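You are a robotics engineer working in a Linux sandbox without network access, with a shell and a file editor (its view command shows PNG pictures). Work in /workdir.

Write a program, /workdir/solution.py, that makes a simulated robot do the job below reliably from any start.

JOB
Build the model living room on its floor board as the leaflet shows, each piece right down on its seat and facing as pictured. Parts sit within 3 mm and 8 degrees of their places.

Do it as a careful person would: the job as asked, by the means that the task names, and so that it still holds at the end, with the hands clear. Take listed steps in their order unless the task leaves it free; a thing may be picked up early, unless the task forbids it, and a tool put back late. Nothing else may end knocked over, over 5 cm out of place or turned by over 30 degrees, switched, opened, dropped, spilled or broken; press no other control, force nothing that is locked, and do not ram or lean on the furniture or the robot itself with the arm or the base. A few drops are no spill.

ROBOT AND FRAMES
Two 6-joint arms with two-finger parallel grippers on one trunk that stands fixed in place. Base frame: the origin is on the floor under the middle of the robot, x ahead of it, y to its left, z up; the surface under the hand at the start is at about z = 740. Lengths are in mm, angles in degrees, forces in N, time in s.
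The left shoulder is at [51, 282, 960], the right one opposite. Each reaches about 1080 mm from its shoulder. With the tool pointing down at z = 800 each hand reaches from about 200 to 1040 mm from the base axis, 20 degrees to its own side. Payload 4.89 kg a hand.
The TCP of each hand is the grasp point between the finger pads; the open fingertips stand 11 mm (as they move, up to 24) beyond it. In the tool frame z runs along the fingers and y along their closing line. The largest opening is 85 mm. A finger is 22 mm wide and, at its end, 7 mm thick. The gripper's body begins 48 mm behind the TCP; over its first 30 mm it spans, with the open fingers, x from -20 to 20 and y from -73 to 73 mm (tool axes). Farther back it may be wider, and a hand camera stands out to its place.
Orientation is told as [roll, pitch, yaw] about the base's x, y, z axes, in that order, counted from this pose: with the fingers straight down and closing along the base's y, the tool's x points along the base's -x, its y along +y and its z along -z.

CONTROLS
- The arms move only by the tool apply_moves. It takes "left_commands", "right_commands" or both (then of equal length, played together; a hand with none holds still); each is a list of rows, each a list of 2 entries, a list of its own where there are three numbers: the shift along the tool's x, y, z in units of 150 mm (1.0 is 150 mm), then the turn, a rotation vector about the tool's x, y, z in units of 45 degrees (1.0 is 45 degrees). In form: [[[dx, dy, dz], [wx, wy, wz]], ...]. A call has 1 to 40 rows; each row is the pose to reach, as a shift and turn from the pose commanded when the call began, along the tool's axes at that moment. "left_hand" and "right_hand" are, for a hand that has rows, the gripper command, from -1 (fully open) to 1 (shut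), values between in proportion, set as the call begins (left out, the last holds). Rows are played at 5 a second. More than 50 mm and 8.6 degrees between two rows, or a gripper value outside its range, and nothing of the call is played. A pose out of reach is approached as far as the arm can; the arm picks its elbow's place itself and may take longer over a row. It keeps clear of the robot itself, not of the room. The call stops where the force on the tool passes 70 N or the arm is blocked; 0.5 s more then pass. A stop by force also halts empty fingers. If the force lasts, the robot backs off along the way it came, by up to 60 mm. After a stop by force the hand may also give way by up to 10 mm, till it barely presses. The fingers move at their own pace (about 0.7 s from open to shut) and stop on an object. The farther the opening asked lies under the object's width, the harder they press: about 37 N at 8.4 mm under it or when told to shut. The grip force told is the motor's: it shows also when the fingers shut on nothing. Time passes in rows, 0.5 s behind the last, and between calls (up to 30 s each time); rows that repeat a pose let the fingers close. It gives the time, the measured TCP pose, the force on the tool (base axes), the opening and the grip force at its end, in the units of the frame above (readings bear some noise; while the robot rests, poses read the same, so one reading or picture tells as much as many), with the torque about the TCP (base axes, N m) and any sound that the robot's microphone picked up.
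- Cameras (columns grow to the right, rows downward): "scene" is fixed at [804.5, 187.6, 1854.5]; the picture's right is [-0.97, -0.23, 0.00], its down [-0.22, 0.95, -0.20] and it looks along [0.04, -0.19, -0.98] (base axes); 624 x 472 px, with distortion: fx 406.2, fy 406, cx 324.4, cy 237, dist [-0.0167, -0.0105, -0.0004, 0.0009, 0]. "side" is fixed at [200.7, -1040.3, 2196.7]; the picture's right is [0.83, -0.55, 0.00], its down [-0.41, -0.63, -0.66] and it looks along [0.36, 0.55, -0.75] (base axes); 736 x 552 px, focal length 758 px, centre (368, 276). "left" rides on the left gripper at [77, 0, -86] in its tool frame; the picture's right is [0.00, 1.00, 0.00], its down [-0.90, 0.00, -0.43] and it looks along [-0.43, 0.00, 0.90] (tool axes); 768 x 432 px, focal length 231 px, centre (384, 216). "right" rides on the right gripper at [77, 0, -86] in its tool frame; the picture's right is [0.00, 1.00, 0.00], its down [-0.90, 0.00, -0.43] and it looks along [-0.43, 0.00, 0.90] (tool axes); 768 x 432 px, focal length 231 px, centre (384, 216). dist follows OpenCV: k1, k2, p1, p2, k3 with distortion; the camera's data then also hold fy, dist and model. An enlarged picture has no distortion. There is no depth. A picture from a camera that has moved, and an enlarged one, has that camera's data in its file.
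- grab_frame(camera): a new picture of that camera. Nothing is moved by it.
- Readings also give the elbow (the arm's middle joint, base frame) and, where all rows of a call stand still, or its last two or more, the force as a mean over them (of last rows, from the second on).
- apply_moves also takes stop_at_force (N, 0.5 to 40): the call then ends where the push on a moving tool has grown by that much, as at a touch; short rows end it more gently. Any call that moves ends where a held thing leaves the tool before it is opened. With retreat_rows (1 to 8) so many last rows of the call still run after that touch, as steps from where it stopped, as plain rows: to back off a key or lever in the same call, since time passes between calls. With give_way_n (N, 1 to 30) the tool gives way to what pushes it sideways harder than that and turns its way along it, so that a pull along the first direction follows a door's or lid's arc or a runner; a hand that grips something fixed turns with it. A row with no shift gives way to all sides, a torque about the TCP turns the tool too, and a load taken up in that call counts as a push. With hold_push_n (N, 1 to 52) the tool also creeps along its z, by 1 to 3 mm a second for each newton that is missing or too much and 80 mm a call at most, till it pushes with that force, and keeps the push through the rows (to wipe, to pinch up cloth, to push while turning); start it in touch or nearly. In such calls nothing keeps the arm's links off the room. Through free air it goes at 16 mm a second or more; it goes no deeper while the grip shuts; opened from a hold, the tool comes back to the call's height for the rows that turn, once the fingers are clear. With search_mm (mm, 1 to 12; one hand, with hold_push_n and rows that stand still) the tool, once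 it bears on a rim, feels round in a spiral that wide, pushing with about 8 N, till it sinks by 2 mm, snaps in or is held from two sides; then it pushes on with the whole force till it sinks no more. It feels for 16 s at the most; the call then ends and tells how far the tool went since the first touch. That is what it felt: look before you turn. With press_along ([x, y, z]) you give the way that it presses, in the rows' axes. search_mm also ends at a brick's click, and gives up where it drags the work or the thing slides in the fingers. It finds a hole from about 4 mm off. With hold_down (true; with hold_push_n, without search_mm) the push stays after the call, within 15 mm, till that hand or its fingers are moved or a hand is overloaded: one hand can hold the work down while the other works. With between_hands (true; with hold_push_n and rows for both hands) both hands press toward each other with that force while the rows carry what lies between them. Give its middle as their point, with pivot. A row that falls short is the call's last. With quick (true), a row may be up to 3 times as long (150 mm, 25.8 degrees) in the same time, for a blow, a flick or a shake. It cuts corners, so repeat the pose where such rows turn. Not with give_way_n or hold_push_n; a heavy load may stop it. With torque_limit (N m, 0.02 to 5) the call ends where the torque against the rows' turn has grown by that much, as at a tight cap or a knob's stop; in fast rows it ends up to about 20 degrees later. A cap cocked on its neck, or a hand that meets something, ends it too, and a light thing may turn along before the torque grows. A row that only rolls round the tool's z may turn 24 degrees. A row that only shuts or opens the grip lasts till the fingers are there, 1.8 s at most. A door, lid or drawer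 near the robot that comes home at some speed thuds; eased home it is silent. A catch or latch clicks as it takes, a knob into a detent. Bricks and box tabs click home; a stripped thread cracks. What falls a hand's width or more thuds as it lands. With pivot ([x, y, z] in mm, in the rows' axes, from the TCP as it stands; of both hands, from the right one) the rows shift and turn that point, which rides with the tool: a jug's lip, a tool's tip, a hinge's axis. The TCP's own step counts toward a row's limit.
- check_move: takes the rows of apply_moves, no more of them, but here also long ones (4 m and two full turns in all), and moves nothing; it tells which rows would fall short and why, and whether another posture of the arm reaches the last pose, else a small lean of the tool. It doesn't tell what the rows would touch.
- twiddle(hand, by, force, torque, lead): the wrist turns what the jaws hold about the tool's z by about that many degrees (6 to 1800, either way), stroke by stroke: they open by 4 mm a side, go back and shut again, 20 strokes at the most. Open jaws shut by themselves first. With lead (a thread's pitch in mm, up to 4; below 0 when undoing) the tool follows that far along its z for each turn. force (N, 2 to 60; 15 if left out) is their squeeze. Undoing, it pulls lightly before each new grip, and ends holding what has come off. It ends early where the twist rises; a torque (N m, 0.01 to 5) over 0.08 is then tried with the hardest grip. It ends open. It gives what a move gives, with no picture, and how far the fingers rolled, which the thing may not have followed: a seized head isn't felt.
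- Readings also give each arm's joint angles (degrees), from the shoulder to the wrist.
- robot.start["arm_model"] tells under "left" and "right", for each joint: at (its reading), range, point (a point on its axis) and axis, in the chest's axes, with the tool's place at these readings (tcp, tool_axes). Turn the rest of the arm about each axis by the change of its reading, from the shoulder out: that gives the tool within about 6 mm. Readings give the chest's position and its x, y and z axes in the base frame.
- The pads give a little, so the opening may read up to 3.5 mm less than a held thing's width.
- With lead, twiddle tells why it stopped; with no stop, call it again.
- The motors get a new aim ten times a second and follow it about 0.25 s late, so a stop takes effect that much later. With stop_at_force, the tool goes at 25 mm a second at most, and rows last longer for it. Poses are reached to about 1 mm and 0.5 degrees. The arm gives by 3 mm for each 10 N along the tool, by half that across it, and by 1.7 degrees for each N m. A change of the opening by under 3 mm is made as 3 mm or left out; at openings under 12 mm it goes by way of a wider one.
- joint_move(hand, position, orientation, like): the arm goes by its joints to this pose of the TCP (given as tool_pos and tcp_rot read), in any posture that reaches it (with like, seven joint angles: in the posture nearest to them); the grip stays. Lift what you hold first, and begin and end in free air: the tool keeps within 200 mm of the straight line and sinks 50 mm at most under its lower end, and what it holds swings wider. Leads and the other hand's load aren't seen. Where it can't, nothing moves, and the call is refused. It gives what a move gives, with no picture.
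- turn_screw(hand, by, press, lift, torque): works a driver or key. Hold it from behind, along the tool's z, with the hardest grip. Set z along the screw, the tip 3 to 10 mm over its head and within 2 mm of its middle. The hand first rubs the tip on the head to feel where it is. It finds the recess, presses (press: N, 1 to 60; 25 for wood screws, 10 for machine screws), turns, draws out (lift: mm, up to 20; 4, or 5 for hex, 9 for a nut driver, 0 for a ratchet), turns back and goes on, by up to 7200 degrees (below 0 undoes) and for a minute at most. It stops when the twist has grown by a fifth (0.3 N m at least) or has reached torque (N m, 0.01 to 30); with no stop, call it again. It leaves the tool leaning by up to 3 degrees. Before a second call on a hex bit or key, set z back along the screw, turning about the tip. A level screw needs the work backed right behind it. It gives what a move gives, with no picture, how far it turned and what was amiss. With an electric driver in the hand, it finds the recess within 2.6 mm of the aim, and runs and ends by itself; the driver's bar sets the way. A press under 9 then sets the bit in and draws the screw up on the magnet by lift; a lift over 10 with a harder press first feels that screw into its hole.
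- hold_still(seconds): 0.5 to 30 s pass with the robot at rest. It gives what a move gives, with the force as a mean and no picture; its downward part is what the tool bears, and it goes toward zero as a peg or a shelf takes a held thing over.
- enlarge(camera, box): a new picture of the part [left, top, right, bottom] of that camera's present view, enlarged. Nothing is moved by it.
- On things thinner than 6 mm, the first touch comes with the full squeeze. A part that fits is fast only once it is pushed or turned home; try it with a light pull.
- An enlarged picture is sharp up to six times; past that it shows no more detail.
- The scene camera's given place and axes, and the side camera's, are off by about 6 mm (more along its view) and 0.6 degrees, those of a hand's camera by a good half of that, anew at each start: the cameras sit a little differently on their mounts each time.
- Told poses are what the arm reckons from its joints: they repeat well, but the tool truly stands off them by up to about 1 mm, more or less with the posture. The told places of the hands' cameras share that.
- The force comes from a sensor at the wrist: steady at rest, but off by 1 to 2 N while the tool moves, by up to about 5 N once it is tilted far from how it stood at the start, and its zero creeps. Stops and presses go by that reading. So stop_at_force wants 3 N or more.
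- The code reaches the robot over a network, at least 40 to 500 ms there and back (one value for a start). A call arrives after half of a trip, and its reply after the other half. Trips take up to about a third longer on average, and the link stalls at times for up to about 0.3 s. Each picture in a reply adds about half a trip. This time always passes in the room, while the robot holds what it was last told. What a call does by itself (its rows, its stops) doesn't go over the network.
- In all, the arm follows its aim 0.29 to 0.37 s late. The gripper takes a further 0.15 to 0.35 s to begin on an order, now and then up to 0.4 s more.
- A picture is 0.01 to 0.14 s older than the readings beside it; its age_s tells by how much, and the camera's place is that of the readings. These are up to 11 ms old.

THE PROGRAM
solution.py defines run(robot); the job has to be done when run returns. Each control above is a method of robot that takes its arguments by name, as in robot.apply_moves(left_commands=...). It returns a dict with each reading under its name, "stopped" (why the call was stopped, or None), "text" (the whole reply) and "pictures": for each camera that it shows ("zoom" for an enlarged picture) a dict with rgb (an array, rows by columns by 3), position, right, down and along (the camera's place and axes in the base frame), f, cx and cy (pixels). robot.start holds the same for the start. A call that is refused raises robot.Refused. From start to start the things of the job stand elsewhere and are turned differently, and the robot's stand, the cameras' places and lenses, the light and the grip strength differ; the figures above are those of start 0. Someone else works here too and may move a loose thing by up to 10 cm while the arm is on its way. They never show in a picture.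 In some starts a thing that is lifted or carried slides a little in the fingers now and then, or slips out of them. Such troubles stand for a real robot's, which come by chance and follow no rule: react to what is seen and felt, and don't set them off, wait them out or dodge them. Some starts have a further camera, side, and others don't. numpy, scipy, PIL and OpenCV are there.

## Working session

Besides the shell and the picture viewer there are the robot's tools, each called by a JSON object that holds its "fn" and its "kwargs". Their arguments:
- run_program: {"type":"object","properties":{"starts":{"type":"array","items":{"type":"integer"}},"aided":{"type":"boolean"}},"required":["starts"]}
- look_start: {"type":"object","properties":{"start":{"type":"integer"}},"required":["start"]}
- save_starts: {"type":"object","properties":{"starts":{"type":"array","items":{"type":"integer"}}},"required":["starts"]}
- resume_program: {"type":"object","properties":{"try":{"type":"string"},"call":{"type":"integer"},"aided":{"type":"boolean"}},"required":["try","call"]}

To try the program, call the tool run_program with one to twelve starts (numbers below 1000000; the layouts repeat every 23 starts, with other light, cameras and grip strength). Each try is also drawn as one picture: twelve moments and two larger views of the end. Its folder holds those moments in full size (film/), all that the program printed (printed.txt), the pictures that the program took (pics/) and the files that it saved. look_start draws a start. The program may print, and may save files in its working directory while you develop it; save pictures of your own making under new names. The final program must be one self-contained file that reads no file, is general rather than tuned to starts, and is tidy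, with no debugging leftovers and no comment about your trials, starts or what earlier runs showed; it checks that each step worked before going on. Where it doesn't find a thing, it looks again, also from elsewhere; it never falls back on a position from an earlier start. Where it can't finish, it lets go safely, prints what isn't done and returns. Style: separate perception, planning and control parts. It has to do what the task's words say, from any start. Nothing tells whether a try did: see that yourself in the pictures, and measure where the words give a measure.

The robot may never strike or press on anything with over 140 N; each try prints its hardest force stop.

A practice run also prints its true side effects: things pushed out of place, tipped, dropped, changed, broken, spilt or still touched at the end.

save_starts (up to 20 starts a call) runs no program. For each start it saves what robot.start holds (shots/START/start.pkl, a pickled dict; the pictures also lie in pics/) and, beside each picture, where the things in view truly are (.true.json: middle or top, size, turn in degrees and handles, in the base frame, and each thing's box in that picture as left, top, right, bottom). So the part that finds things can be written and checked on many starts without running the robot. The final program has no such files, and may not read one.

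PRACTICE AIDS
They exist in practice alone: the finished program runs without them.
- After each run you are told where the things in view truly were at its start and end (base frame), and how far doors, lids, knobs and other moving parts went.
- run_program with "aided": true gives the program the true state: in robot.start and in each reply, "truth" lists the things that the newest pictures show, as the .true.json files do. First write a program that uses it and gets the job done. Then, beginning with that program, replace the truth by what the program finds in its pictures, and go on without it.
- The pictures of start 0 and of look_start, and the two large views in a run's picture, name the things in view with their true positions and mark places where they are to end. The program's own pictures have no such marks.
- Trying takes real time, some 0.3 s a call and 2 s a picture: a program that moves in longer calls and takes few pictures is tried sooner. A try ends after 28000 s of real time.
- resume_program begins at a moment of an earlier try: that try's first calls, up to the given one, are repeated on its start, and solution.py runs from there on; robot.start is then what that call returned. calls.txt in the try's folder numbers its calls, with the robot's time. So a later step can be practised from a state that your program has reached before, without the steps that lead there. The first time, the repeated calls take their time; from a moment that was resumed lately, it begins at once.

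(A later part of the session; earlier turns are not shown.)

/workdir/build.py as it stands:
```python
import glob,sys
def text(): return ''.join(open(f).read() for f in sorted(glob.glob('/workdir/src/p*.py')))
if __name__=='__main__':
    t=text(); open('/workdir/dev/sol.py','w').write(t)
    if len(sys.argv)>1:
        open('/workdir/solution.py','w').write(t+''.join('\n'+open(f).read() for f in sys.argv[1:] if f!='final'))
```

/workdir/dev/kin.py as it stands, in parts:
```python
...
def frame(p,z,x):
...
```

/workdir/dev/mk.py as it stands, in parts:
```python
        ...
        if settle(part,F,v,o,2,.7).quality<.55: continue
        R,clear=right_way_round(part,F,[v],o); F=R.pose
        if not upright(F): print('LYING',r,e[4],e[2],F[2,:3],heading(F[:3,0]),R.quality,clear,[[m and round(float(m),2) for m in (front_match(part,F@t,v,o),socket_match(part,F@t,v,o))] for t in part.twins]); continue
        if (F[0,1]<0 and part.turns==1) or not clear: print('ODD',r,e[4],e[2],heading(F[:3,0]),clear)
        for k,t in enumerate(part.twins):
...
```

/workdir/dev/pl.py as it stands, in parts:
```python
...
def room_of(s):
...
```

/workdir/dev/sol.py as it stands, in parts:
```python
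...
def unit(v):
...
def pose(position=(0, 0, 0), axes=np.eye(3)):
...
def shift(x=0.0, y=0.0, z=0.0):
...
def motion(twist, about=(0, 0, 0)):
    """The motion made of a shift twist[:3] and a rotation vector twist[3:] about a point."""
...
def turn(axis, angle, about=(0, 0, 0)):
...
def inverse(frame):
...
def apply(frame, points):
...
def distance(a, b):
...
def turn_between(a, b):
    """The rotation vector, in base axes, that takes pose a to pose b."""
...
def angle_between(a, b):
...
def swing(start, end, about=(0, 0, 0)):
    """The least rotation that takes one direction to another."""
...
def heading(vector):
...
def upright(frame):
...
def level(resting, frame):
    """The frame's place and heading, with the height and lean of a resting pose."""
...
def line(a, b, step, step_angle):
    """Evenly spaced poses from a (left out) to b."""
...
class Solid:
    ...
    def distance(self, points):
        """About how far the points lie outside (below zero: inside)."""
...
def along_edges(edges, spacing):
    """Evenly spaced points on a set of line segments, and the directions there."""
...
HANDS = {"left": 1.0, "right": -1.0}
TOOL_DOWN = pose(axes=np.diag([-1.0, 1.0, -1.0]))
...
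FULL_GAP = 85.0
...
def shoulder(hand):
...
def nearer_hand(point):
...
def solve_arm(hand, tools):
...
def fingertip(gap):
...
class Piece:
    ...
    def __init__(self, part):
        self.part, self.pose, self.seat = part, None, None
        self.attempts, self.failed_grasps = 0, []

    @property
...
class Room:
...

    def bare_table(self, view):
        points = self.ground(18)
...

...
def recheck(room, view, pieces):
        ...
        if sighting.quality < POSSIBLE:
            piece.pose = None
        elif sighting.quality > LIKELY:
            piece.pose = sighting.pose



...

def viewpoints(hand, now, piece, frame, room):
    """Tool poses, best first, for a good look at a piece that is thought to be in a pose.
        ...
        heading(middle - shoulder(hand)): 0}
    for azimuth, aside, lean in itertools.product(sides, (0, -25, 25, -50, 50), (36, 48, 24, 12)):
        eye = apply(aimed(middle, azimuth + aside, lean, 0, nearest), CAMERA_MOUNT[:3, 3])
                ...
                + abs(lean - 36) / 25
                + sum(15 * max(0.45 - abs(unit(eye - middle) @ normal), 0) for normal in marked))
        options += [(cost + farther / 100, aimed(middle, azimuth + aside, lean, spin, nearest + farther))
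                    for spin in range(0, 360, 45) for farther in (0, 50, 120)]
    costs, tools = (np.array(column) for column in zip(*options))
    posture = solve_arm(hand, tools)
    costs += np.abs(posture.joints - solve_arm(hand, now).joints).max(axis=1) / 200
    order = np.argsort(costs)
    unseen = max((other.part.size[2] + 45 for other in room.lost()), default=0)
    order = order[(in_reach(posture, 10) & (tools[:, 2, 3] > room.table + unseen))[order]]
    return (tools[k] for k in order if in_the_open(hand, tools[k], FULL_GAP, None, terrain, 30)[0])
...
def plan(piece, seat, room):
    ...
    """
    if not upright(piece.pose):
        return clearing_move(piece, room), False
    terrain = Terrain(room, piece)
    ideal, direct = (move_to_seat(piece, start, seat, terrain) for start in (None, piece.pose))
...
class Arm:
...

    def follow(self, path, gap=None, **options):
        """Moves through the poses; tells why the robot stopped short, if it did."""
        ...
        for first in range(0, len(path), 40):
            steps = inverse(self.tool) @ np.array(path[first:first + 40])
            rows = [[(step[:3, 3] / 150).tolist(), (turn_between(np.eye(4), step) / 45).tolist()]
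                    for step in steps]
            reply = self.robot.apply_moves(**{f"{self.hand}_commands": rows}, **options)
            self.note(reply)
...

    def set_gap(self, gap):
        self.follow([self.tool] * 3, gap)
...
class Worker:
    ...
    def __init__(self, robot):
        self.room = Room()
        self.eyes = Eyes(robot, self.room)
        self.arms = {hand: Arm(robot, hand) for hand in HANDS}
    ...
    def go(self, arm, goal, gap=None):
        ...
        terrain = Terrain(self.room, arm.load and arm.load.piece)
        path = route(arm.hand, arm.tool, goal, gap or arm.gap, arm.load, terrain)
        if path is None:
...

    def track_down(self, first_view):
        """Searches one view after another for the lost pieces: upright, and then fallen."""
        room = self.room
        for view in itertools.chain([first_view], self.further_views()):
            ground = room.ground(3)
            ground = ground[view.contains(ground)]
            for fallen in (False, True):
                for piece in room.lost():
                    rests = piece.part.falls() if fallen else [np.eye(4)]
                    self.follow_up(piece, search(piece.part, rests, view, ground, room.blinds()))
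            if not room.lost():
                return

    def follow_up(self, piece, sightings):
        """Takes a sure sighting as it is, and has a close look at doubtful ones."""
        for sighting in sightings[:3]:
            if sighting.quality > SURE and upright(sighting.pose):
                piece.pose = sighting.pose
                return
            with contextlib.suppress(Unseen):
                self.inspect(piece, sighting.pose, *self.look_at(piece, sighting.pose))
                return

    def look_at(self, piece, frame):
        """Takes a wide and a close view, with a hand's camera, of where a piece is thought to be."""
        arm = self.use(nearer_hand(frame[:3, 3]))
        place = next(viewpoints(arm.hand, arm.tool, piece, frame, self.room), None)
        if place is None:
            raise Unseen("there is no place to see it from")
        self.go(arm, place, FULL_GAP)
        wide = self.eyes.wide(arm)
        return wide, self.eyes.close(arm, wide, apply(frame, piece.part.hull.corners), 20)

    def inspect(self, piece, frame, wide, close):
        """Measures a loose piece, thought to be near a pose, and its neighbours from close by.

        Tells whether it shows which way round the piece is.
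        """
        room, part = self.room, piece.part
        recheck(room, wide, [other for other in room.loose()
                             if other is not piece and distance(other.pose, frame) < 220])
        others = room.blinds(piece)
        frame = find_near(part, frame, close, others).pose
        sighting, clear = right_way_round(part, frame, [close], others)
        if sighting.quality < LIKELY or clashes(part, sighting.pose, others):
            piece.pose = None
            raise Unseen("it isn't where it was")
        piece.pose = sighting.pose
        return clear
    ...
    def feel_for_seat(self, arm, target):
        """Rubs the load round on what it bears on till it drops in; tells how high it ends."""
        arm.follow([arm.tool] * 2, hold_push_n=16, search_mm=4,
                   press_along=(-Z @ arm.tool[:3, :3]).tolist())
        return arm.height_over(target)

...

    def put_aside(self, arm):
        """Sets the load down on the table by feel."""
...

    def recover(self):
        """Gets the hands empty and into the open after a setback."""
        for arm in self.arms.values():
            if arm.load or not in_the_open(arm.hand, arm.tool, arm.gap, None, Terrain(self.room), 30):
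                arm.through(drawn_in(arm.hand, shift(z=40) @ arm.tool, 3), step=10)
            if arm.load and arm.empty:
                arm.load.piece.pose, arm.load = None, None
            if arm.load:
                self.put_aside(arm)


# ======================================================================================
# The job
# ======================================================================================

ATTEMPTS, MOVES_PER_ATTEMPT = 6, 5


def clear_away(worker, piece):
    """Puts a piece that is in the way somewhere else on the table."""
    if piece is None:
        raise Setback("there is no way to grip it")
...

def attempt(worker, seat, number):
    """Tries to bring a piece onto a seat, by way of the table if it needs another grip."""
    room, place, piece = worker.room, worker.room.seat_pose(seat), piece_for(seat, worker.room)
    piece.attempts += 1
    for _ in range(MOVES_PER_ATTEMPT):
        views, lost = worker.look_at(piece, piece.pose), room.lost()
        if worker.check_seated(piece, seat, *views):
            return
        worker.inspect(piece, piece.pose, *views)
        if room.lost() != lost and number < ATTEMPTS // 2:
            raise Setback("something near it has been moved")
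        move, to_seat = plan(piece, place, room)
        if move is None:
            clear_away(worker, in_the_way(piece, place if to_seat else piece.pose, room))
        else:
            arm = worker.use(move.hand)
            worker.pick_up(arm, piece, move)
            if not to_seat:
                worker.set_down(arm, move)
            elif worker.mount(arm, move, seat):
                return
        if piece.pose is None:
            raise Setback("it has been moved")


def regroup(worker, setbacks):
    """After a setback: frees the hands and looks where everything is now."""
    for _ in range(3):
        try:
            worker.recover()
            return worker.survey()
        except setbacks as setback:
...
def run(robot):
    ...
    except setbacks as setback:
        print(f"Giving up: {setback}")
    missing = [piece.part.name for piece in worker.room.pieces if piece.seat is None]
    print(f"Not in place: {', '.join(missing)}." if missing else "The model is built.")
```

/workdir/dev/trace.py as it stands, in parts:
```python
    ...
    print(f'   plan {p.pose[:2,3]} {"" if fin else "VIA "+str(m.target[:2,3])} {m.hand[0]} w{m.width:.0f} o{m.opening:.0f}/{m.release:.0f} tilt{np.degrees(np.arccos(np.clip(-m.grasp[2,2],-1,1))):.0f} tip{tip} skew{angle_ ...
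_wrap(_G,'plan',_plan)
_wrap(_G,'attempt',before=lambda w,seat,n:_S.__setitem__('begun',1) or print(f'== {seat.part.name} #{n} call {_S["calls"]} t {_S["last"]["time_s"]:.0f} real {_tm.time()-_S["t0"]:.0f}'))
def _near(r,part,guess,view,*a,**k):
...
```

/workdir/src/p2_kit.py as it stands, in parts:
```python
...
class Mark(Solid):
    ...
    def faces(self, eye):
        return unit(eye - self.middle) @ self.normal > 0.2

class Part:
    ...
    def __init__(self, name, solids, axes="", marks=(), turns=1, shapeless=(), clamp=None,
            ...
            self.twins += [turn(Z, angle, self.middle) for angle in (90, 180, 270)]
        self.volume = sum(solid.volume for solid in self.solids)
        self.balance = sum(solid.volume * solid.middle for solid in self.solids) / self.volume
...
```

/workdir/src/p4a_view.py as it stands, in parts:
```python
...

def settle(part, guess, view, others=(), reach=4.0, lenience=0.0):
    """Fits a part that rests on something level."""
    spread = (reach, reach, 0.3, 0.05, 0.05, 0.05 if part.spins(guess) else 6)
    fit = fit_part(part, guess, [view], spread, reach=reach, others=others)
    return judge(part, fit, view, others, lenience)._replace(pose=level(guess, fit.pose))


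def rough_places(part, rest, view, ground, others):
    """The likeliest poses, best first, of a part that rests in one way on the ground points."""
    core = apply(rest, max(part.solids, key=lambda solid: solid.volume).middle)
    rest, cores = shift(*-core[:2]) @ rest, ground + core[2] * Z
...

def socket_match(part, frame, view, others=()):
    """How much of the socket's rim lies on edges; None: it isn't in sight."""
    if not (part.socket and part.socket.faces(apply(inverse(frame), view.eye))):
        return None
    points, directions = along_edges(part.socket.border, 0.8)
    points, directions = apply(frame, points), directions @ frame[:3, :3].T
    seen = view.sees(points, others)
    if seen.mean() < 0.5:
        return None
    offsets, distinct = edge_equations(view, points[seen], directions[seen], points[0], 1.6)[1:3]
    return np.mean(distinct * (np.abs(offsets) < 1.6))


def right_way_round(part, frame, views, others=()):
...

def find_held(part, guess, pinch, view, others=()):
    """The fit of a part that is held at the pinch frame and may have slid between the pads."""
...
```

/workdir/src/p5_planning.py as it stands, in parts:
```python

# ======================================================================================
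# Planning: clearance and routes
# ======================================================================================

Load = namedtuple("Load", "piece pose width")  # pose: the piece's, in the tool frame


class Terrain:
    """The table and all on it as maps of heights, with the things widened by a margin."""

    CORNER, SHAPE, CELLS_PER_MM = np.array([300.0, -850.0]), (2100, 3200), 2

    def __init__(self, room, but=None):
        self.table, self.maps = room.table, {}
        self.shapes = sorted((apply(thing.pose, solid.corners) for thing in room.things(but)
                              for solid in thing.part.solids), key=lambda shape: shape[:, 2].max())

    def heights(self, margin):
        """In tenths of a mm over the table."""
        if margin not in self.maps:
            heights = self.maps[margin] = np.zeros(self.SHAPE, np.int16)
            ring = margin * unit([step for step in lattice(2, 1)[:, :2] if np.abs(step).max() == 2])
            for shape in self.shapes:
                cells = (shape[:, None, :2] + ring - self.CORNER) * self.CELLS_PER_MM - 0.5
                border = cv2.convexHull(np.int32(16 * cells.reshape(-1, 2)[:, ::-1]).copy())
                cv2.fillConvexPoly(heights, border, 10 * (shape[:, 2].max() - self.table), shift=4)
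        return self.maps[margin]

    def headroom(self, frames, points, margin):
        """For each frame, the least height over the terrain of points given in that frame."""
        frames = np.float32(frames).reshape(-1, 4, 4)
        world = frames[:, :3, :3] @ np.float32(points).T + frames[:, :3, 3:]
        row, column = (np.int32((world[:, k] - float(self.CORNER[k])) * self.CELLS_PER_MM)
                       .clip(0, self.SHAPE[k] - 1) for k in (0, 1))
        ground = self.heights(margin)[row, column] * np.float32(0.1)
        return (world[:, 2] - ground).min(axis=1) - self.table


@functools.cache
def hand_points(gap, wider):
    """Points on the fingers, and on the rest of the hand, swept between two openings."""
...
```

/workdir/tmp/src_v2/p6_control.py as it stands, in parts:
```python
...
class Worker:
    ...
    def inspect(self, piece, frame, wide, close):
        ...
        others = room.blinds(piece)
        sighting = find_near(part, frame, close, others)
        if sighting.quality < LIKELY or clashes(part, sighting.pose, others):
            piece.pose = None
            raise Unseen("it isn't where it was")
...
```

```bash
cd /workdir; cat > tmp/e1.py <<'EOF'
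from ed import *
redef('p4a','socket_match','''
def socket_match(part, frame, view, others=()):
    """How much of the socket's rim, lengthwise and across, lies on edges; None: out of sight."""
    if not (part.socket and part.socket.faces(apply(inverse(frame), view.eye))):
        return None
    points, directions = along_edges(part.socket.border, 0.6)
    points, lengthwise = apply(frame, points), np.abs(directions[:, 0]) > 0.7
    if view.sees(points, others).mean() < 0.8:
        return None
    _, offsets, distinct, _ = edge_equations(view, points, directions @ frame[:3, :3].T, 0, 1.6)
    on_edge = distinct * (np.abs(offsets) < 1.6)
    return min(on_edge[lengthwise].mean(), on_edge[~lengthwise].mean())
''')
redef('p4a','right_way_round','''
def right_way_round(part, sighting, views, others=()):
    """Of the poses in which a part's outline is much the same, the sighting that its marks, or
    else its shape, bear out best, and whether that settles where its front is."""
    def evidence(frame):
        matches = [match(part, frame, view, others)
                   for match in (front_match, socket_match) for view in views]
        return sum(m - 0.25 for m in matches if m is not None) + 0.15 * upright(frame)

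    frames = [sighting.pose @ twin for twin in part.twins]
    if not part.marks:
        turned = [find_near(part, frame, views[0], others, [6]) for frame in frames[1:]]
        return max([sighting, *turned], key=lambda other: other.quality), True
    scores = np.array([evidence(frame) for frame in frames])
    clear = np.diff(np.sort(scores))[-1] > 0.09 or not part.front
    if scores.argmax() > 0:
        sighting = settle(part, frames[scores.argmax()], views[0], others, 2.5, 0.7)
    return sighting, clear
''')
sub('p6','''        frame = find_near(part, frame, close, others).pose
        sighting, clear = right_way_round(part, frame, [close], others)
''','''        sighting = find_near(part, frame, close, others)
        sighting, clear = right_way_round(part, sighting, [close], others)
''')
sub('/workdir/dev/mk.py','right_way_round(part,F,','right_way_round(part,settle(part,F,v,o,2,.7),',"(F[0,1]<0 and","(F[0,1]<-.1 and")
EOF
PYTHONPATH=. python3 tmp/e1.py && python3 build.py; cd dev; python3 mk.py 12_27 12_31 12_35 12_49 12_67 12_47 | cut -c1-170; grep -v "^   \(near\|held\|board\|lower\|SEATED\)" ../runs/012_start35/trace.txt | sed -n '/== sideboard/,$p' | cut -c1-150 | awk '!s[substr($0,1,22)]++' | head -60
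```

```text
ODD 12_35 110 trunk 64.19965255082774 False
LYING 12_35 165 sideboard [ 0.  1. -0.] -92.69069124883683 0.9448443297062958 True [[None, None], [0.02, 0.04], [None, 0.04], [0.02, None]]
LYING 12_35 185 sideboard [ 0.  1. -0.] -92.68151757385569 0.9512931442659769 True [[None, None], [-0.02, 0.04], [None, 0.04], [-0.01, None]]
LYING 12_35 406 sideboard [-0. -1. -0.] -32.70003899224421 0.902807194602205 True [[0.97, None], [None, None], [0.0, None], [None, None]]
LYING 12_35 469 sideboard [-0. -1. -0.] -32.65193536672401 0.9218116544541859 True [[0.97, 0.82], [None, None], [0.0, None], [None, 0.82]]
LYING 12_35 476 sideboard [1. 0. 0.] -178.48035439050807 0.9190501926527817 True [[0.97, None], [None, None], [0.01, None], [None, None]]
LYING 12_49 184 armchair [-0.  1. -0.] 123.94556638157835 0.9747869968414307 True [[None, None], [None, None], [None, None], [None, None]]
LYING 12_47 139 window wall [ 0. -1.  0.] -87.73784641224854 0.7320070494512084 True [[0.5, 0.63], [None, None], [0.48, None], [None, 0.59]]
LYING 12_47 213 window wall [ 0. -1.  0.] -87.7460691816554 0.7504948747765486 False [[0.5, 0.23], [None, None], [0.48, None], [None, 0.24]]
LYING 12_47 234 window wall [ 0. -1.  0.] -87.72023784792593 0.7479405099419273 False [[0.5, 0.26], [None, None], [0.48, None], [None, 0.25]]
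armchair False q 8 [0.77 0.84 0.86]
armchair True q 24 [-0.28 -0.21 -0.07]
fireplace wall False front 14 [0.95 0.96 0.96]
fireplace wall True front 14 [0.28 0.28 0.3 ]
fireplace wall True socke 28 [0.04 0.13 0.35]
lamp shade True socke 6 [0.02 0.07 0.22]
pouffe True socke 12 [0.07 0.12 0.23]
seat cushion True socke 19 [0.06 0.08 0.18]
sideboard False front 9 [0.95 0.96 0.96]
sideboard True front 9 [0.   0.   0.01]
sideboard True socke 18 [0.02 0.07 0.28]
sofa arm True socke 12 [0.03 0.06 0.13]
sofa back False front 9 [0.42 0.44 0.49]
sofa back True front 9 [0.18 0.19 0.23]
sofa back True socke 18 [0.09 0.24 0.46]
sofa base False q 6 [0.9  0.92 0.94]
sofa base True q 18 [-0.87 -0.79 -0.28]
trunk False front 5 [0.94 0.95 0.96]
trunk True front 5 [0.41 0.42 0.43]
trunk True socke 12 [0.01 0.06 0.2 ]
window wall False front 14 [0.4  0.45 0.46]
window wall True front 14 [0.34 0.38 0.4 ]
window wall True socke 28 [0.03 0.05 0.22]
== sideboard #0 call 280 t 560 real 669
   plan [ 982.0 -351.6]  r w32 o50/43 tilt20 tip[ 6.0  0.0 40.8] skew0 lean0 sl4/60 c3.8
   stop: stopped in row 7 (right hand): the held thing left the tool; the commanded pose is now the measured one
sideboard: stopped in row 7 (right hand): the held thing left the tool; the commanded pose is now the measured one
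   search p161 sideboard x1 q0.38 [ 911.4 -318.1  740.1] [-0.0 -0.0  1.0]
== tree #0 call 309 t 604 real 714
   plan [ 797.1 -488.4]  r w28 o46/39 tilt0 tip[ 0.0  0.0 13.5] skew0 lean0 sl186/41 c0.1
== armchair #0 call 327 t 633 real 741
   plan [ 706.7 -496.3]  r w56 o74/67 tilt0 tip[ 0.0  3.0 35.2] skew0 lean0 sl271/107 c1.8
== sideboard #1 call 345 t 661 real 768
   plan [ 895.4 -311.1] VIA [ 731.8 -373.6] r w70 o82/81 tilt90 tip[21.0  1.5 34.8] skew0 lean90 sl24/385 c3.8
sideboard: it isn't where it was
   search p202 sideboard x1 q0.45 [ 702.3 -429.0  740.1] [-0.0  0.0  1.0] q0.38 [ 717.0 -401.4  740.1] [-0.0 -0.0  1.0]
   search p218 sideboard x1 q0.48 [ 723.3 -391.8  740.1] [ 0.0 -0.0  1.0] q0.45 [ 725.8 -388.2  740.1] [ 0.0 -0.0  1.0]
   search p225 sideboard x1
   search p226 sideboard x1 q0.70 [ 700.1 -420.7  740.1] [ 0.0 -0.0  1.0] q0.63 [ 696.4 -487.1  740.1] [ 0.0 -0.0  1.0]
== sideboard #2 call 409 t 765 real 862
   search p238 sideboard x1 q0.45 [ 702.2 -429.3  740.1] [-0.0  0.0  1.0] q0.38 [ 717.0 -401.4  740.1] [-0.0 -0.0  1.0]
   search p254 sideboard x1 q0.45 [ 723.4 -391.8  740.1] [ 0.0 -0.0  1.0] q0.45 [ 725.8 -388.2  740.1] [0.0 0.0 1.0]
   search p261 sideboard x1 q0.26 [1032.0 -353.1  740.1] [-0.0  0.0  1.0] q0.26 [1032.0 -353.1  740.1] [-0.0  0.0  1.0]
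   search p266 sideboard x1 q0.70 [ 697.6 -472.1  740.1] [-0.0 -0.0  1.0] q0.69 [ 700.4 -421.2  740.1] [ 0.0 -0.0  1.0]
== sideboard #3 call 466 t 850 real 943
   search p278 sideboard x1 q0.46 [ 702.6 -428.4  740.1] [-0.0  0.0  1.0] q0.37 [ 717.0 -401.4  740.1] [-0.0 -0.0  1.0]
   search p294 sideboard x1 q0.44 [ 725.8 -388.3  740.1] [ 0.0 -0.0  1.0] q0.42 [ 736.9 -370.5  740.1] [-0.0 -0.0  1.0]
   search p301 sideboard x1
   search p302 sideboard x1 q0.68 [ 697.2 -472.1  740.1] [ 0.0 -0.0  1.0] q0.68 [ 700.2 -418.3  740.1] [-0.0 -0.0  1.0]
== sideboard #4 call 515 t 920 real 1020
   search p314 sideboard x1 q0.45 [ 702.3 -429.0  740.1] [-0.0  0.0  1.0] q0.37 [ 717.0 -401.4  740.1] [-0.0 -0.0  1.0]
   search p330 sideboard x1 q0.44 [ 725.9 -388.3  740.1] [ 0.0 -0.0  1.0] q0.41 [ 723.4 -392.0  740.1] [ 0.0 -0.0  1.0]
   search p337 sideboard x1
   search p338 sideboard x1 q0.71 [ 698.2 -454.9  740.1] [-0.0 -0.0  1.0] q0.65 [ 697.2 -472.3  740.1] [-0.0  0.0  1.0]
== sideboard #5 call 564 t 991 real 1093
   search p350 sideboard x1 q0.46 [ 702.6 -428.5  740.1] [-0.0  0.0  1.0] q0.37 [ 717.0 -401.4  740.1] [-0.0 -0.0  1.0]
   search p366 sideboard x1 q0.44 [ 725.8 -388.3  740.1] [ 0.0 -0.0  1.0] q0.41 [ 723.5 -391.9  740.1] [ 0.0 -0.0  1.0]
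   search p373 sideboard x1
   search p374 sideboard x1 q0.60 [ 699.9 -420.8  740.1] [ 0.0 -0.0  1.0] q0.51 [ 696.8 -478.5  740.1] [0.0 0.0 1.0]
   search p387 sideboard x1 q0.59 [ 704.8 -420.1  740.1] [ 0.0 -0.0  1.0] q0.48 [ 722.4 -472.2  740.1] [ 0.0 -0.0  1.0]
   search p400 sideboard x1 q0.33 [ 672.5 -335.2  740.1] [-0.0 -0.0  1.0] q0.30 [ 671.1 -354.7  740.0] [ 0.0 -0.0  1.0]
== fireplace wall #0 call 667 t 1156 real 1288
   plan [1074.7 -404.3] VIA [ 834.4 -373.8] r w20 o45/31 tilt0 tip[ 0.0  0.0 93.3] skew26 lean0 sl10/138 c1.8
   plan [ 834.7 -372.4]  r w20 o38/31 tilt40 tip[-8.0  0.0 99.3] skew0 lean3 sl132/13 c4.0
== window wall #0 call 703 t 1223 real 1377
   plan [1086.6  256.5]  l w20 o38/31 tilt50 tip[-84.0   0.0  90.3] skew0 lean3 sl14/10 c7.3
window wall: stopped in row 5 (left hand): the held thing left the tool; the commanded pose is now the measured one
   search p437 window wall x1 q0.85 [1082.9  260.8  739.9] [0.0 0.0 1.0] q0.58 [1082.8  260.8  740.0] [-0.0 -0.0  1.0]
== lamp shade #0 call 727 t 1258 real 1452
   plan [ 866.3 -478.4]  r w35 o53/46 tilt25 tip[2.3 1.9 8.5] skew0 lean0 sl202/28 c1.1
== window wall #1 call 745 t 1320 real 1518
   plan [1083.2  260.2]  l w20 o38/31 tilt55 tip[-84.0   0.0  90.3] skew0 lean2 sl20/7 c7.4
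== sideboard #0 call 779 t 1374 real 1601
   plan [ 642.1 -399.8] VIA [ 637.0 -403.9] r w70 o85/81 tilt90 tip[30.0  4.5 34.8] skew0 lean90 sl117/452 c2.0
   plan [ 637.3 -402.9]  r w32 o50/43 tilt40 tip[-9.0  0.0 48.8] skew0 lean0 sl168/296 c3.2
The model is built.
end calls 825 pics 493 t 1447.9 real 1700 cpu 267
```

```bash
cd /workdir; cat > tmp/e1.py <<'EOF'
from ed import *
sub('p4a','''        return sum(m - 0.25 for m in matches if m is not None) + 0.15 * upright(frame)''','''        return sum(m - 0.27 for m in matches if m is not None) + 0.22 * upright(frame)''')
sub('p2','unit(eye - self.middle) @ self.normal > 0.2','unit(eye - self.middle) @ self.normal > 0.25')
redef('p2','Part.falls','''
    def lies_level(self, frame):
        """Whether, in this pose, one of its sides is flat on something level."""
        return (self.hull.planes[:, :3] @ frame[2, :3]).min() < -0.99998
''')
sub('p2','''        self.volume = sum(''','''        self.core = max(self.solids, key=lambda solid: solid.volume).middle
        self.volume = sum(''')
sub('p4a','core = apply(rest, max(part.solids, key=lambda solid: solid.volume).middle)','core = apply(rest, part.core)')
redef('p4a','settle','''
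def settle(part, guess, view, others=(), reach=4.0, lenience=0.0):
    """Fits a part that is at rest; one that is thought to lie level stays so."""
    flat = part.lies_level(guess)
    height, lean = (0.3, 0.05) if flat else (1, 1.5)
    spread = (reach, reach, height, lean, lean, 0.05 if part.spins(guess) else 6)
    fit = fit_part(part, guess, [view], spread, reach=reach, others=others)
    sighting = judge(part, fit, view, others, lenience)
    return sighting._replace(pose=level(guess, fit.pose)) if flat else sighting
''')
redef('p4a','clashes','''
def inside_of(bodies, points, depth):
    """Which points lie deeper than that in any of the (solids, pose) bodies."""
    inside = np.zeros(len(points), bool)
    for solids, frame in bodies:
        local = apply(inverse(frame), points)
        for solid in solids:
            near = np.linalg.norm(local - solid.middle, axis=1) < solid.radius
            inside[near] |= solid.distance(local[near]) < -depth
    return inside


def clashes(part, frame, others):
    """Whether the part, in this pose, would reach into another body."""
    return inside_of(others, apply(frame, part.skin), 2.5).mean() > 0.04
''')
sub('p4a','''def find_held(''','''def coloured_places(part, points, views, others):
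    """Those of the points where, by its colours in all views, the part's core may be."""
    points = points[~inside_of(others, points, 0)]
    offsets = np.vstack([0 * X, np.eye(3), -np.eye(3)]) * part.size.min() / 4
    likes, seen = [], 0
    for view in views:
        paints = np.max([view.likeness(paint) for paint in part.paints], axis=0)
        shown = view.sees(points, others)
        likes.append(np.where(shown, sample(paints, view.project(points, offsets)).mean(axis=0), 0.5))
        seen = seen + shown
    like = np.prod(likes, axis=0) * (seen > 1)
    return points[np.argsort(-like)[:np.clip(np.sum(like > 0.4 * like.max()), 30, 400)]]


def find_tumbled(part, guess, points, views, others=()):
    """The sighting, in views from several sides, of a part that lies anyhow at one of the points."""
    def placed(frame, offsets, play):
        scores = np.prod([0.03 + resemblance(part, frame, offsets, view, play) for view in views], 0)
        return scores.max(), pose(offsets[scores.argmax()]) @ frame

    def improved(frame, step):
        angle, middle = np.degrees(1.5 * step / part.radius), apply(frame, part.middle)
        return max((placed(motion(np.r_[0, 0, 0, angle * axis], middle) @ frame,
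                           lattice(step, step, np.eye(3)), step)
                    for axis in (0 * X, X, Y, Z, -X, -Y, -Z)), key=lambda found: found[0])

    def best_of(found, count):
        return [frame for _, frame in sorted(found, key=lambda found: -found[0])[:count]]

    places = coloured_places(part, points, views, others)
    centre, step = places.mean(axis=0), max(part.radius / 14, 3)
    turns = [pose(axes=axes) for axes in Rotation.random(2400 // (part.turns or 8), 0).as_matrix()]
    turns += [turn(Z, angle) @ rest for rest in [guess, *part.rests()] for angle in range(0, 360, 8)]
    found = [placed(pose(centre, frame[:3, :3]) @ pose(-part.core), places - centre, step)
             for frame in turns]
    for count, share in ((60, 1), (50, 1), (40, 1), (24, 0.5), (16, 0.5), (12, 0.25)):
        found = [improved(frame, share * step) for frame in best_of(found, count)]
    sightings = []
    for frame in [guess, *best_of(found, 8)]:
        fit = fit_part(part, frame, views, (3, 3, 3, 5, 5, 5), others=others)
        _, quality, share = zip(*(judge(part, fit, view, others, 0.5) for view in views))
        fair = max(share) > 0.4 and not clashes(part, fit.pose, others)
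        sightings.append(Sighting(fit.pose, fair * np.mean(quality), np.mean(share)))
    return max(sightings, key=lambda sighting: sighting.quality * sighting.share ** 0.3)


def find_held(''')
sub('p4b','''        self.attempts, self.failed_grasps = 0, []
''','''        self.last_pose, self.attempts, self.failed_grasps = None, 0, []

    def lose(self):
        if self.pose is not None:
            self.last_pose, self.pose = self.pose, None
''','''            piece.pose = None
''','''            piece.lose()
''','''    def bare_table(self, view):''','''    def space_around(self, part, frame):
        """Points where a part may have come to rest that was in this pose."""
        radius, step = 50 + part.radius / 2, max(4, part.radius / 12)
        points = apply(frame, part.core) + lattice(radius, step, np.eye(3))
        return points[points[:, 2] > self.table + 3]

    def laid_level(self, part, frame):
        """The pose flat on the table or the board, if the part is all but in it; else the frame."""
        middle, normals = apply(frame, part.middle), part.hull.planes[:, :3] @ frame[:3, :3].T
        flat = swing(normals[normals[:, 2].argmin()], -Z, middle) @ frame
        floor = self.table + BOARD_HEIGHT * self.over_board(middle)
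        flat = shift(z=floor - apply(flat, part.hull.corners)[:, 2].min()) @ flat
        return flat if np.abs(apply(flat - frame, part.hull.corners)).max() < 2.5 else frame

    def bare_table(self, view):''')
s=open('src/p5_planning.py').read()
s+='''

# ======================================================================================
# Planning: a wall that lies flat, and is too wide for the fingers
# ======================================================================================

# holds: for each hand in use, the tool's pose in the part's frame; path: the part's poses.
Haul = namedtuple("Haul", "holds path")


def end_holds(part, frame, axis, tilt):
    """For each hand, the hold that sets its shut fingertips against one end of a slab."""
    slab, holds = part.solids[0], {}
    along = apply(turn(axis, tilt), unit(frame[2, :3] * (axis - 1)))
    for hand, side in HANDS.items():
        out = axis * np.copysign(1, side * frame[1, :3] @ axis)
        end = pose(slab.middle + out * np.ptp(slab.corners @ axis) / 2,
                   np.c_[out, np.cross(along, out), along])
        holds[hand] = end @ turn(Y, -12) @ shift(11, 0, -fingertip(0))
    return holds


def parted(holds, by):
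    """The two holds, each drawn away from the other."""
    out = unit((holds["left"] - holds["right"])[:3, 3])
    return {hand: pose(by * side * out) @ holds[hand] for hand, side in HANDS.items()}


def can_follow(holds, path):
    return all(in_reach(solve_arm(hand, np.array(path) @ hold), 8).all()
               for hand, hold in holds.items())


def two_handed_haul(piece, start, target, axis, terrain):
    """A way for both hands to lift a slab by its ends along an axis to a target, or None."""
    def fits(holds):
        return all(terrain.headroom(frame @ hold, np.vstack(hand_points(0, 0)), 3) > 2
                   and arm_clear(hand, frame @ hold, terrain)
                   for hand, hold in holds.items() for frame in (start, target))

    def clear(holds, path):
        return all(in_the_open(hand, np.array(path) @ hold, 0, Load(piece, inverse(hold), 0),
                               terrain).all() for hand, hold in holds.items())

    centred = pose(piece.part.middle)
    for tilt in (35, -35, 25, -25, 45, -45, 10, -10):
        holds = end_holds(piece.part, start, axis, tilt)
        if not (can_follow(holds, [start, target]) and fits(holds) and fits(parted(holds, 10))):
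            continue
        for height in max(apply(frame, piece.part.middle)[2] for frame in (start, target)) + np.arange(20, 160, 25):
            ends = [shift(z=height - (frame @ centred)[2, 3]) @ frame @ centred for frame in (start, target)]
            across = [frame @ inverse(centred) for frame in [ends[0], *line(*ends, 20, 5)]]
            if can_follow(holds, across) and clear(holds, across):
                return Haul(holds, [start, *line(start, across[0], 15, 5), *across[1:],
                                    *line(across[-1], target, 8, 5)])
    return None


def stood_up(part, frame, spot):
    """The upright pose at a spot with the same heading along the part's length."""
    return pose(spot) @ turn(Z, heading(frame[:3, 0]))


def shared_spots(piece, room):
    """Places on the table for a piece that both hands can get at, the nearest first."""
    spots = room.ground(20)
    reach = np.max([np.linalg.norm((spots - shoulder(hand))[:, :2], axis=1) for hand in HANDS], 0)
    inside = np.abs(spots - room.board.middle)[:, :2] < TABLE_AROUND_BOARD - piece.part.radius
    spots = spots[(reach < 950) & inside.all(axis=1) & ~room.over_board(spots, 75)]
    return spots[np.argsort(np.linalg.norm(spots - piece.middle, axis=1))]


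def dragging_haul(piece, target, terrain):
    """A way for one hand's open fingertips to drag a slab over the table to a target, or None."""
    centred = pose(piece.part.middle)
    path = [frame @ inverse(centred) for frame in line(piece.pose @ centred, target @ centred, 8, 3)]
    if len(path) < 4 or terrain.headroom(np.array(path[3:]), piece.part.cloud, 3).min() < -3:
        return None
    top = apply(piece.pose, piece.part.solids[0].middle) + 10 * Z
    for tilt, hand, azimuth in itertools.product(range(0, 55, 10), HANDS, range(-90, 91, 30)):
        tool = pose(top) @ turn(Z, azimuth) @ turn(Y, -tilt) @ TOOL_DOWN
        hold = inverse(piece.pose) @ tool @ shift(-11 * np.sign(tilt), 0, -fingertip(FULL_GAP))
        frames = np.array([shift(z=30) @ piece.pose, piece.pose, *path])
        if (can_follow({hand: hold}, frames)
                and in_the_open(hand, frames @ hold, FULL_GAP, None, terrain, 8).all()):
            return Haul({hand: hold}, [piece.pose, *path])
    return None


def righting_haul(piece, room):
    """The next haul toward standing a fallen wall up between both hands, or None."""
    def raising(start, spot):
        return two_handed_haul(piece, start, stood_up(piece.part, start, spot), X, terrain)

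    def carried(spot, angle=0):
        """The piece's pose flat on the table at a spot, turned by an angle."""
        flat = swing(piece.pose[:3, 1], np.sign(piece.pose[2, 1]) * Z, piece.middle) @ piece.pose
        low = apply(flat, piece.part.hull.corners)[:, 2].min()
        return pose(spot - [*piece.middle[:2], low]) @ turn(Z, angle, piece.middle) @ flat

    terrain, spots = Terrain(room, piece), shared_spots(piece, room)
    hauls = (raising(piece.pose, spot) for spot in spots[::7])
    if piece.corners[:, 2].min() > room.table + 5:
        next_best = (two_handed_haul(piece, piece.pose, carried(spot), axis, terrain)
                     for axis in (X, Z) for spot in spots[::7])
    else:
        square = (180 - heading(piece.pose[:3, 0])) % 180 - 90
        limits = 0.28 * np.linalg.norm((spots - piece.middle)[:, :2], axis=1)
        stops = [(level(piece.pose, carried(spot, np.clip(square, -limit, limit))), spot)
                 for spot, limit in zip(spots, limits)]
        next_best = itertools.chain(
            (raising(stop, spot) and dragging_haul(piece, stop, terrain) for stop, spot in stops),
            (dragging_haul(piece, pose(apply(turn(Z, angle), -way * X)) @ piece.pose, terrain)
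             for way in (piece.middle[0] - spots[:, 0].mean(), 60) for angle in (0, 20, -20, 60, -60)))
    return next(filter(None, itertools.chain(hauls, next_best)), None)
'''
open('src/p5_planning.py','w').write(s)
sub('p5','def stood_up(part, frame, spot):','def stood_up(frame, spot):','stood_up(piece.part, start, spot)','stood_up(start, spot)')
EOF
PYTHONPATH=. python3 tmp/e1.py && python3 build.py; cd dev; cat > t2.py <<'EOF'
from pl import *
def built(s=2,leave=()):
    r=room_of(s)
    for seat in sum(STEPS,[]):
        p=next(p for p in r.pieces if p.part is seat.part and p.seat is None)
        if p.part not in leave: p.pose=r.seat_pose(seat); p.seat=seat
    return r
if __name__=='__main__':
  for part in WALLS:
    r=built(2,[part]); p=next(p for p in r.pieces if p.part is part); T=Terrain(r,p)
    for rest in [x for x in part.rests() if abs(x[2,1])>.9][:1]:
        print(part.name,rest[2,:3])
        for x,y in itertools.product((590,650),(0,100,200,300)):
            out=''
            for a in range(0,360,10):
                p.pose=shift(x,y,740)@turn(Z,a)@rest
                out+='#' if two_handed_haul(p,p.pose,stood_up(p.pose,(x,y,740)),X,T) else '.'
            print(x,y,out)
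EOF
time python3 t2.py
```

```text
window wall [0. 1. 0.]
590 0 ....##########..#........####.......
590 100 ...###########.........######.......
590 200 ....#########.......########........
590 300 ......####............#####.........
650 0 ........#...........................
650 100 ....######................##........
650 200 ....#######..............##.........
650 300 .....#####............####..........
fireplace wall [0.   1.   0.08]
590 0 .#################......#######.....
590 100 ..##############.#.##########.......
590 200 ....#########.......########........
590 300 .....######..........######.........
650 0 .......##.#...............#.........
650 100 ...########..............###........
650 200 ...########..........######.........
650 300 ....#####............#####..........
real	0m3.915s
user	0m3.748s
sys	0m0.160s
```

```bash
cd /workdir; cat > tmp/e1.py <<'EOF'
from ed import *
sub('p5','''        stops = [(level(piece.pose, carried(spot, np.clip(square, -limit, limit))), spot)
                 for spot, limit in zip(spots, limits)]
''','''        stops = ((level(piece.pose, carried(spot, angle)), spot) for spot, limit in zip(spots, limits)
                 for angle in set(np.clip(square + np.array([-20, 0, 20]), -limit, limit)))
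''','''            (raising(stop, spot) and dragging_haul(piece, stop, terrain) for stop, spot in stops),
''','''            (dragging_haul(piece, stop, terrain) for stop, spot in stops
             if all(raising(turn(Z, error, spot) @ stop, spot) for error in (-6, 6))),
''')
sub('p6','''    def follow(self, path, gap=None, **options):''','''    def rows(self, path):
        return [[(step[:3, 3] / 150).tolist(), (turn_between(np.eye(4), step) / 45).tolist()]
                for step in inverse(self.tool) @ np.array(path)]

    def follow(self, path, gap=None, **options):''','''            steps = inverse(self.tool) @ np.array(path[first:first + 40])
            rows = [[(step[:3, 3] / 150).tolist(), (turn_between(np.eye(4), step) / 45).tolist()]
                    for step in steps]
''','''            rows = self.rows(path[first:first + 40])
''','''    def set_gap(self, gap):''','''    def press_down(self, path, force, **options):
        """Like follow, bearing down all the while."""
        down = -Z @ self.tool[:3, :3]
        return self.follow(path, hold_push_n=force, press_along=down.tolist(), **options)

    def set_gap(self, gap):''','''        arm.follow([arm.tool] * 2, hold_push_n=16, search_mm=4,
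                   press_along=(-Z @ arm.tool[:3, :3]).tolist())
''','''        arm.press_down([arm.tool] * 2, 16, search_mm=4)
''','''        self.room = Room()
''','''        self.robot, self.room = robot, Room()
''','''            piece.pose = None
            raise Unseen''','''            piece.lose()
            raise Unseen''','''            piece.pose = None
            raise Setback("it has been''','''            piece.lose()
            raise Setback("it has been''','''        piece.pose = None
        raise Setback(reason)''','''        piece.lose()
        raise Setback(reason)''','''    def put_aside(self, arm):''','''    def drag(self, piece, haul):
        """Slides a flat piece over the table under one hand's fingertips."""
        (hand, hold), = haul.holds.items()
        arm, tools = self.use(hand), [frame @ hold for frame in haul.path]
        self.go(arm, shift(z=30) @ tools[0], FULL_GAP)
        arm.through(shift(z=-6) @ tools[0], step=3, stop_at_force=6)
        stopped = arm.press_down([arm.tool] * 2 + tools[1:], 10)
        piece.pose = level(piece.pose, arm.tool @ inverse(hold))
        self.back_off(arm, 10)
        self.back_off(arm, 25)
        if stopped:
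            raise Setback(stopped)

    def both(self, holds, path, **options):
        """Moves both hands such that the frame in which they have these holds follows the path."""
        for first in range(0, len(path), 40):
            frames = np.array(path[first:first + 40])
            reply = self.robot.apply_moves(**options, **{
                f"{hand}_commands": arm.rows(frames @ holds[hand]) for hand, arm in self.arms.items()})
            for arm in self.arms.values():
                arm.note(reply)
            if reply["stopped"]:
                return reply["stopped"]
        return None

    def lift_by_the_ends(self, piece, haul):
        """Carries a piece that is pinched between the shut fingers of both hands."""
        start, apart = haul.path[0], parted(haul.holds, 10)
        for hand, arm in self.arms.items():
            self.go(arm, stand_off(hand, start @ apart[hand], 0, Terrain(self.room), 30), 0)
            self.eyes.wide(arm)
            arm.reach(start @ apart[hand], step=5, stop_at_force=6)
        self.both(parted(haul.holds, -4), [start] * 2, stop_at_force=6)
        holds = {hand: inverse(start) @ arm.tool for hand, arm in self.arms.items()}
        stopped = self.both(holds, [start] * 2 + haul.path, hold_push_n=12, between_hands=True)
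        piece.pose = self.arms["right"].tool @ inverse(holds["right"]) if stopped else haul.path[-1]
        self.both(apart, [piece.pose] * 2, stop_at_force=30)
        for arm in self.arms.values():
            self.back_off(arm)
        if stopped:
            raise Setback(stopped)

    def put_aside(self, arm):''','goal, gap or arm.gap, arm.load','goal, arm.gap if gap is None else gap, arm.load')
redef('p6','Worker.recover','''
    def recover(self):
        """Gets the hands empty and into the open after a setback."""
        for arm in self.arms.values():
            if arm.load and arm.empty:
                piece = arm.load.piece
                piece.pose, arm.load = arm.tool @ arm.load.pose, None
                piece.lose()
                arm.through(drawn_in(arm.hand, shift(z=40) @ arm.tool, 3), step=10)
            if arm.load or not in_the_open(arm.hand, arm.tool, arm.gap, None, Terrain(self.room), 30):
                arm.through(drawn_in(arm.hand, shift(z=40) @ arm.tool, 3), step=10)
            if arm.load:
                self.put_aside(arm)

    def free_hands(self):
        """The last resort: lowers what is still held onto whatever is under it, and lets go."""
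        for arm in self.arms.values():
            if arm.load:
                arm.through(shift(z=self.room.table - arm.tool[2, 3]) @ arm.tool, step=5, stop_at_force=4)
                self.let_go(arm, arm.tool @ arm.load.pose, min(arm.gap + 12, FULL_GAP))
''')
redef('p6','Worker.track_down','''
    def track_down(self, first_view):
        """Searches one view after another for the lost pieces: upright, and then fallen."""
        room = self.room
        for view in itertools.chain([first_view], self.further_views()):
            ground = room.ground(3)
            ground = ground[view.contains(ground)]
            for piece in room.lost():
                if piece.last_pose is None:
                    self.follow_up(piece, search(piece.part, [np.eye(4)], view, ground, room.blinds()))
            for piece in room.lost():
                sightings = search(piece.part, piece.part.rests(), view, ground, room.blinds())
                leads = [sighting.pose for sighting in sightings[:3]]
                if piece.last_pose is not None and view is first_view:
                    leads.insert(sum(sighting.quality > LIKELY for sighting in sightings), piece.last_pose)
                self.examine(piece, leads)
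            if not room.lost():
                return
''')
redef('p6','Worker.follow_up','''
    def follow_up(self, piece, sightings):
        """Takes a sure sighting as it is, and has a close look at doubtful ones."""
        for sighting in sightings[:3]:
            if sighting.quality > SURE:
                piece.pose = sighting.pose
                return
            with contextlib.suppress(Unseen):
                self.inspect(piece, sighting.pose, *self.look_at(piece, sighting.pose))
                return

    def examine(self, piece, leads):
        """Looks from several sides at the places where a piece may lie anyhow, till it is found."""
        room, part, visited = self.room, piece.part, []
        for lead in leads:
            if piece.pose is None and all(distance(lead @ pose(part.middle), at) > 40 for at in visited):
                visited.append(lead @ pose(part.middle))
                with contextlib.suppress(Unseen):
                    views = []
                    for _ in range(3):
                        views.append(self.view_of(piece, lead, views)[1])
                    found = find_tumbled(part, lead, room.space_around(part, lead), views, room.blinds())
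                    if found.quality > 0.8 * LIKELY:
                        frame = room.laid_level(part, found.pose)
                        self.inspect(piece, frame, *self.look_at(piece, frame))

    def view_of(self, piece, frame, earlier=()):
        """Takes a view, unlike the earlier ones, of a piece's supposed place; gives arm and view."""
        arm = self.use(nearer_hand(frame[:3, 3]))
        place = next(viewpoints(arm.hand, arm.tool, piece, frame, self.room, earlier), None)
        if place is None:
            raise Unseen("there is no place to see it from")
        self.go(arm, place, FULL_GAP)
        return arm, self.eyes.wide(arm)
''')
redef('p6','Worker.look_at','''
    def look_at(self, piece, frame):
        """Takes a wide and a close view, with a hand's camera, of where a piece is thought to be."""
        arm, wide = self.view_of(piece, frame)
        return wide, self.eyes.close(arm, wide, apply(frame, piece.part.hull.corners), 20)
''')
sub('p5','def viewpoints(hand, now, piece, frame, room):','def viewpoints(hand, now, piece, frame, room, earlier=()):',
'''for normal in marked))
''','''for normal in marked))
        if earlier:
            cost = 5 * hidden_by(others, eye, skin).mean() + abs(lean - 36) / 25 + sum(
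                8 * max(unit(eye - middle) @ unit(view.eye - middle) - 0.5, 0) for view in earlier)
''','''    for azimuth, aside, lean in itertools.product(sides,''','''    if earlier:
        sides = {0: 0, 120: 0, 240: 0}
    for azimuth, aside, lean in itertools.product(sides,''',
'''    unseen = max((other.part.size[2] + 45 for other in room.lost()), default=0)
''','''    unseen = max((other.part.size[2] + 45 for other in room.lost()), default=0)
''')
redef('p7','attempt','''
def attempt(worker, seat, number):
    """Tries to bring a piece onto a seat, by way of the table if it needs another grip."""
    room, place, piece = worker.room, worker.room.seat_pose(seat), piece_for(seat, worker.room)
    piece.attempts += 1
    for count in range(MOVES_PER_ATTEMPT):
        views, lost = worker.look_at(piece, piece.pose), room.lost()
        if worker.check_seated(piece, seat, *views):
            return
        front_known = worker.inspect(piece, piece.pose, *views) or count > 1
        if room.lost() != lost and number < ATTEMPTS // 2:
            raise Setback("something near it has been moved")
        if front_known and upright(piece.pose):
            move, to_seat = plan(piece, place, room)
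        else:
            move, to_seat = clearing_move(piece, room), False
        haul = righting_haul(piece, room) if move is None and lies_flat(piece) else None
        if haul:
            (worker.drag if len(haul.holds) == 1 else worker.lift_by_the_ends)(piece, haul)
        elif move is None:
            clear_away(worker, in_the_way(piece, place if to_seat else piece.pose, room))
        else:
            arm = worker.use(move.hand)
            worker.pick_up(arm, piece, move)
            if not to_seat:
                worker.set_down(arm, move)
            elif worker.mount(arm, move, seat):
                return
        if piece.pose is None:
            raise Setback("it has been moved")
''')
sub('p5','''    if not upright(piece.pose):
        return clearing_move(piece, room), False
''','','''def end_holds(''','''def lies_flat(piece):
    return piece.part in WALLS and abs(piece.pose[2, 1]) > 0.6


def end_holds(''')
sub('p7','''        print(f"Giving up: {setback}")
''','''        print(f"Giving up: {setback}")
    with contextlib.suppress(*setbacks):
        worker.free_hands()
''')
sub('/workdir/dev/trace.py',"_wrap(_G,'plan',_plan)\n","""_wrap(_G,'plan',lambda *a:(_plan(*a),_S.pop('inplan')),lambda *a:_S.__setitem__('inplan',1))
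_wrap(_G,'clearing_move',lambda r,piece,room:_S.get('inplan') or _plan((r,False),piece,None,room) or r and print('     from',piece.pose[2,:3],'to',r.target[2,:3]))
_wrap(_G,'righting_haul',lambda r,piece,room:print('   haul',piece.middle,heading(piece.pose[:3,0]).round(),r and (list(r.holds),apply(r.path[-1],piece.part.middle),heading(r.path[-1][:3,0]).round(),len(r.path))))
def _tum(r,part,guess,points,views,*a):
    for v in views: _note('tumbled',part,r.pose,v,guess=guess)
    print(f'   tumbled p{views[0].n} {part.name} q{r.quality:.2f} sh{r.share:.2f}',apply(r.pose,part.middle),r.pose[2,:3],'lead',apply(guess,part.middle))
_wrap(_G,'find_tumbled',_tum)
def _rw(r,part,s,views,others):
    if len(part.twins)>1 and (not r[1] or not upright(r[0].pose) or r[0] is not s): print('   way',r[1],r[0].pose[2,:3],f'q{r[0].quality:.2f} turned {angle_between(s.pose,r[0].pose):.0f}',[[m and round(float(m),2) for m in (f(part,r[0].pose@t,views[0],others) for f in (front_match,socket_match))] for t in part.twins] if part.marks else '')
_wrap(_G,'right_way_round',_rw)
_wrap(Worker,'both',lambda r,w,*a,**k:print('   both',r and r[:30],*[(a.tool[:3,3],a.force) for a in w.arms.values()]))
""")
EOF
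PYTHONPATH=. python3 tmp/e1.py && python3 build.py; cd dev; python3 lint.py; cat > t3.py <<'EOF'
from t2 import *
rng=np.random.default_rng(int(sys.argv[1]))
for n in range(24):
    part=WALLS[n%2]; r=built(2,[part]); p=next(p for p in r.pieces if p.part is part); T=Terrain(r,p)
    rests=[x for x in part.rests() if abs(x[2,1])>.9]
    while True:
        p.pose=shift(rng.uniform(650,1100),rng.uniform(-520,420),740)@turn(Z,rng.uniform(0,360))@rests[rng.integers(len(rests))]
        if T.headroom(p.pose,part.cloud,1)>-1: break
    out=f'{part.name[:4]} {p.middle[:2].round()} {heading(p.pose[:3,0]):.0f}'; t=time.time()
    for k in range(5):
        h=righting_haul(p,r)
        if not h: out+=' X'; break
        p.pose=h.path[-1]; out+=f' {"".join(x[0] for x in h.holds)}>{p.middle[:2].round()} {heading(p.pose[:3,0]):.0f} n{len(h.path)}'
        if upright(p.pose): break
    print(out,f'{time.time()-t:.0f}s',flush=True)
EOF
python3 t3.py 0
```

```text
never used: set()
long lines 37 lines 2560
wind [1016.  338.] -142 l>[648. 264.] -110 n48 lr>[648. 264.] -110 n27 0s
fire [651. 286.] 12 l>[608. 244.] 29 n9 lr>[609. 241.] 29 n27 0s
wind [823. 417.] -7 l>[648. 224.] -80 n34 lr>[648. 224.] -80 n27 0s
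fire [1025.  220.] 86 l>[648. 204.] 70 n49 lr>[651. 203.] 70 n27 1s
wind [853. 229.] 83 l>[648. 224.] 70 n27 lr>[648. 224.] 70 n27 0s
fire [933. 352.] 159 l>[688. 224.] 81 n36 lr>[691. 224.] 81 n27 1s
wind [1098.  372.] 166 l>[648. 264.] 70 n59 lr>[648. 264.] 70 n27 1s
fire [1086. -506.] -49 r>[ 608. -296.] -70 n67 lr>[ 605. -297.] -70 n27 0s
wind [1081. -380.] -10 r>[ 644. -380.] -10 n56 lr>[608.  24.] -10 n39 6s
fire [1011.  348.] 96 l>[728. 244.] 70 n39 lr>[731. 243.] 70 n27 0s
wind [ 974. -505.] -87 r>[ 608. -336.] -70 n52 lr>[ 608. -336.] -70 n27 0s
fire [1068. -458.] -57 r>[ 628. -336.] -70 n59 lr>[ 625. -337.] -70 n27 0s
wind [1050. -308.] 45 r>[ 847. -659.] 45 n52 r>[ 608. -336.] 110 n52 lr>[ 608. -336.] 110 n27 3s
fire [932. 382.] 133 l>[628. 244.] 70 n43 lr>[631. 243.] 70 n27 1s
wind [833. 335.] 16 l>[728. 244.] 54 n19 lr>[728. 244.] 54 n27 0s
fire [ 814. -446.] -125 r>[ 588. -336.] -70 n33 lr>[ 585. -337.] -70 n27 0s
wind [1039. -464.] 137 r>[ 608. -356.] 110 n57 lr>[ 608. -356.] 110 n27 0s
fire [ 792. -348.] -43 r>[ 608. -356.] -70 n25 lr>[ 605. -357.] -70 n27 0s
wind [987. 289.] 89 l>[648. 264.] 70 n44 lr>[648. 264.] 70 n27 1s
fire [828. 336.] -158 l>[648. 244.] -110 n27 lr>[645. 245.] -110 n27 1s
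wind [ 910. -338.] -171 r>[ 644. -338.] -171 n35 r>[ 584. -338.] -171 n9 r>[ 608. -116.] -110 n29 lr>[ 608. -116.] -110 n27 11s
fire [690. 403.] -154 lr>[786. 187.] -154 n27 0s
wind [653. 206.] -8 l>[593. 206.] -8 n9 l>[608. -56.] -81 n34 lr>[608. -56.] -81 n27 3s
fire [ 794. -344.] -118 r>[ 628. -336.] -71 n22 lr>[ 625. -337.] -71 n27 0s
```

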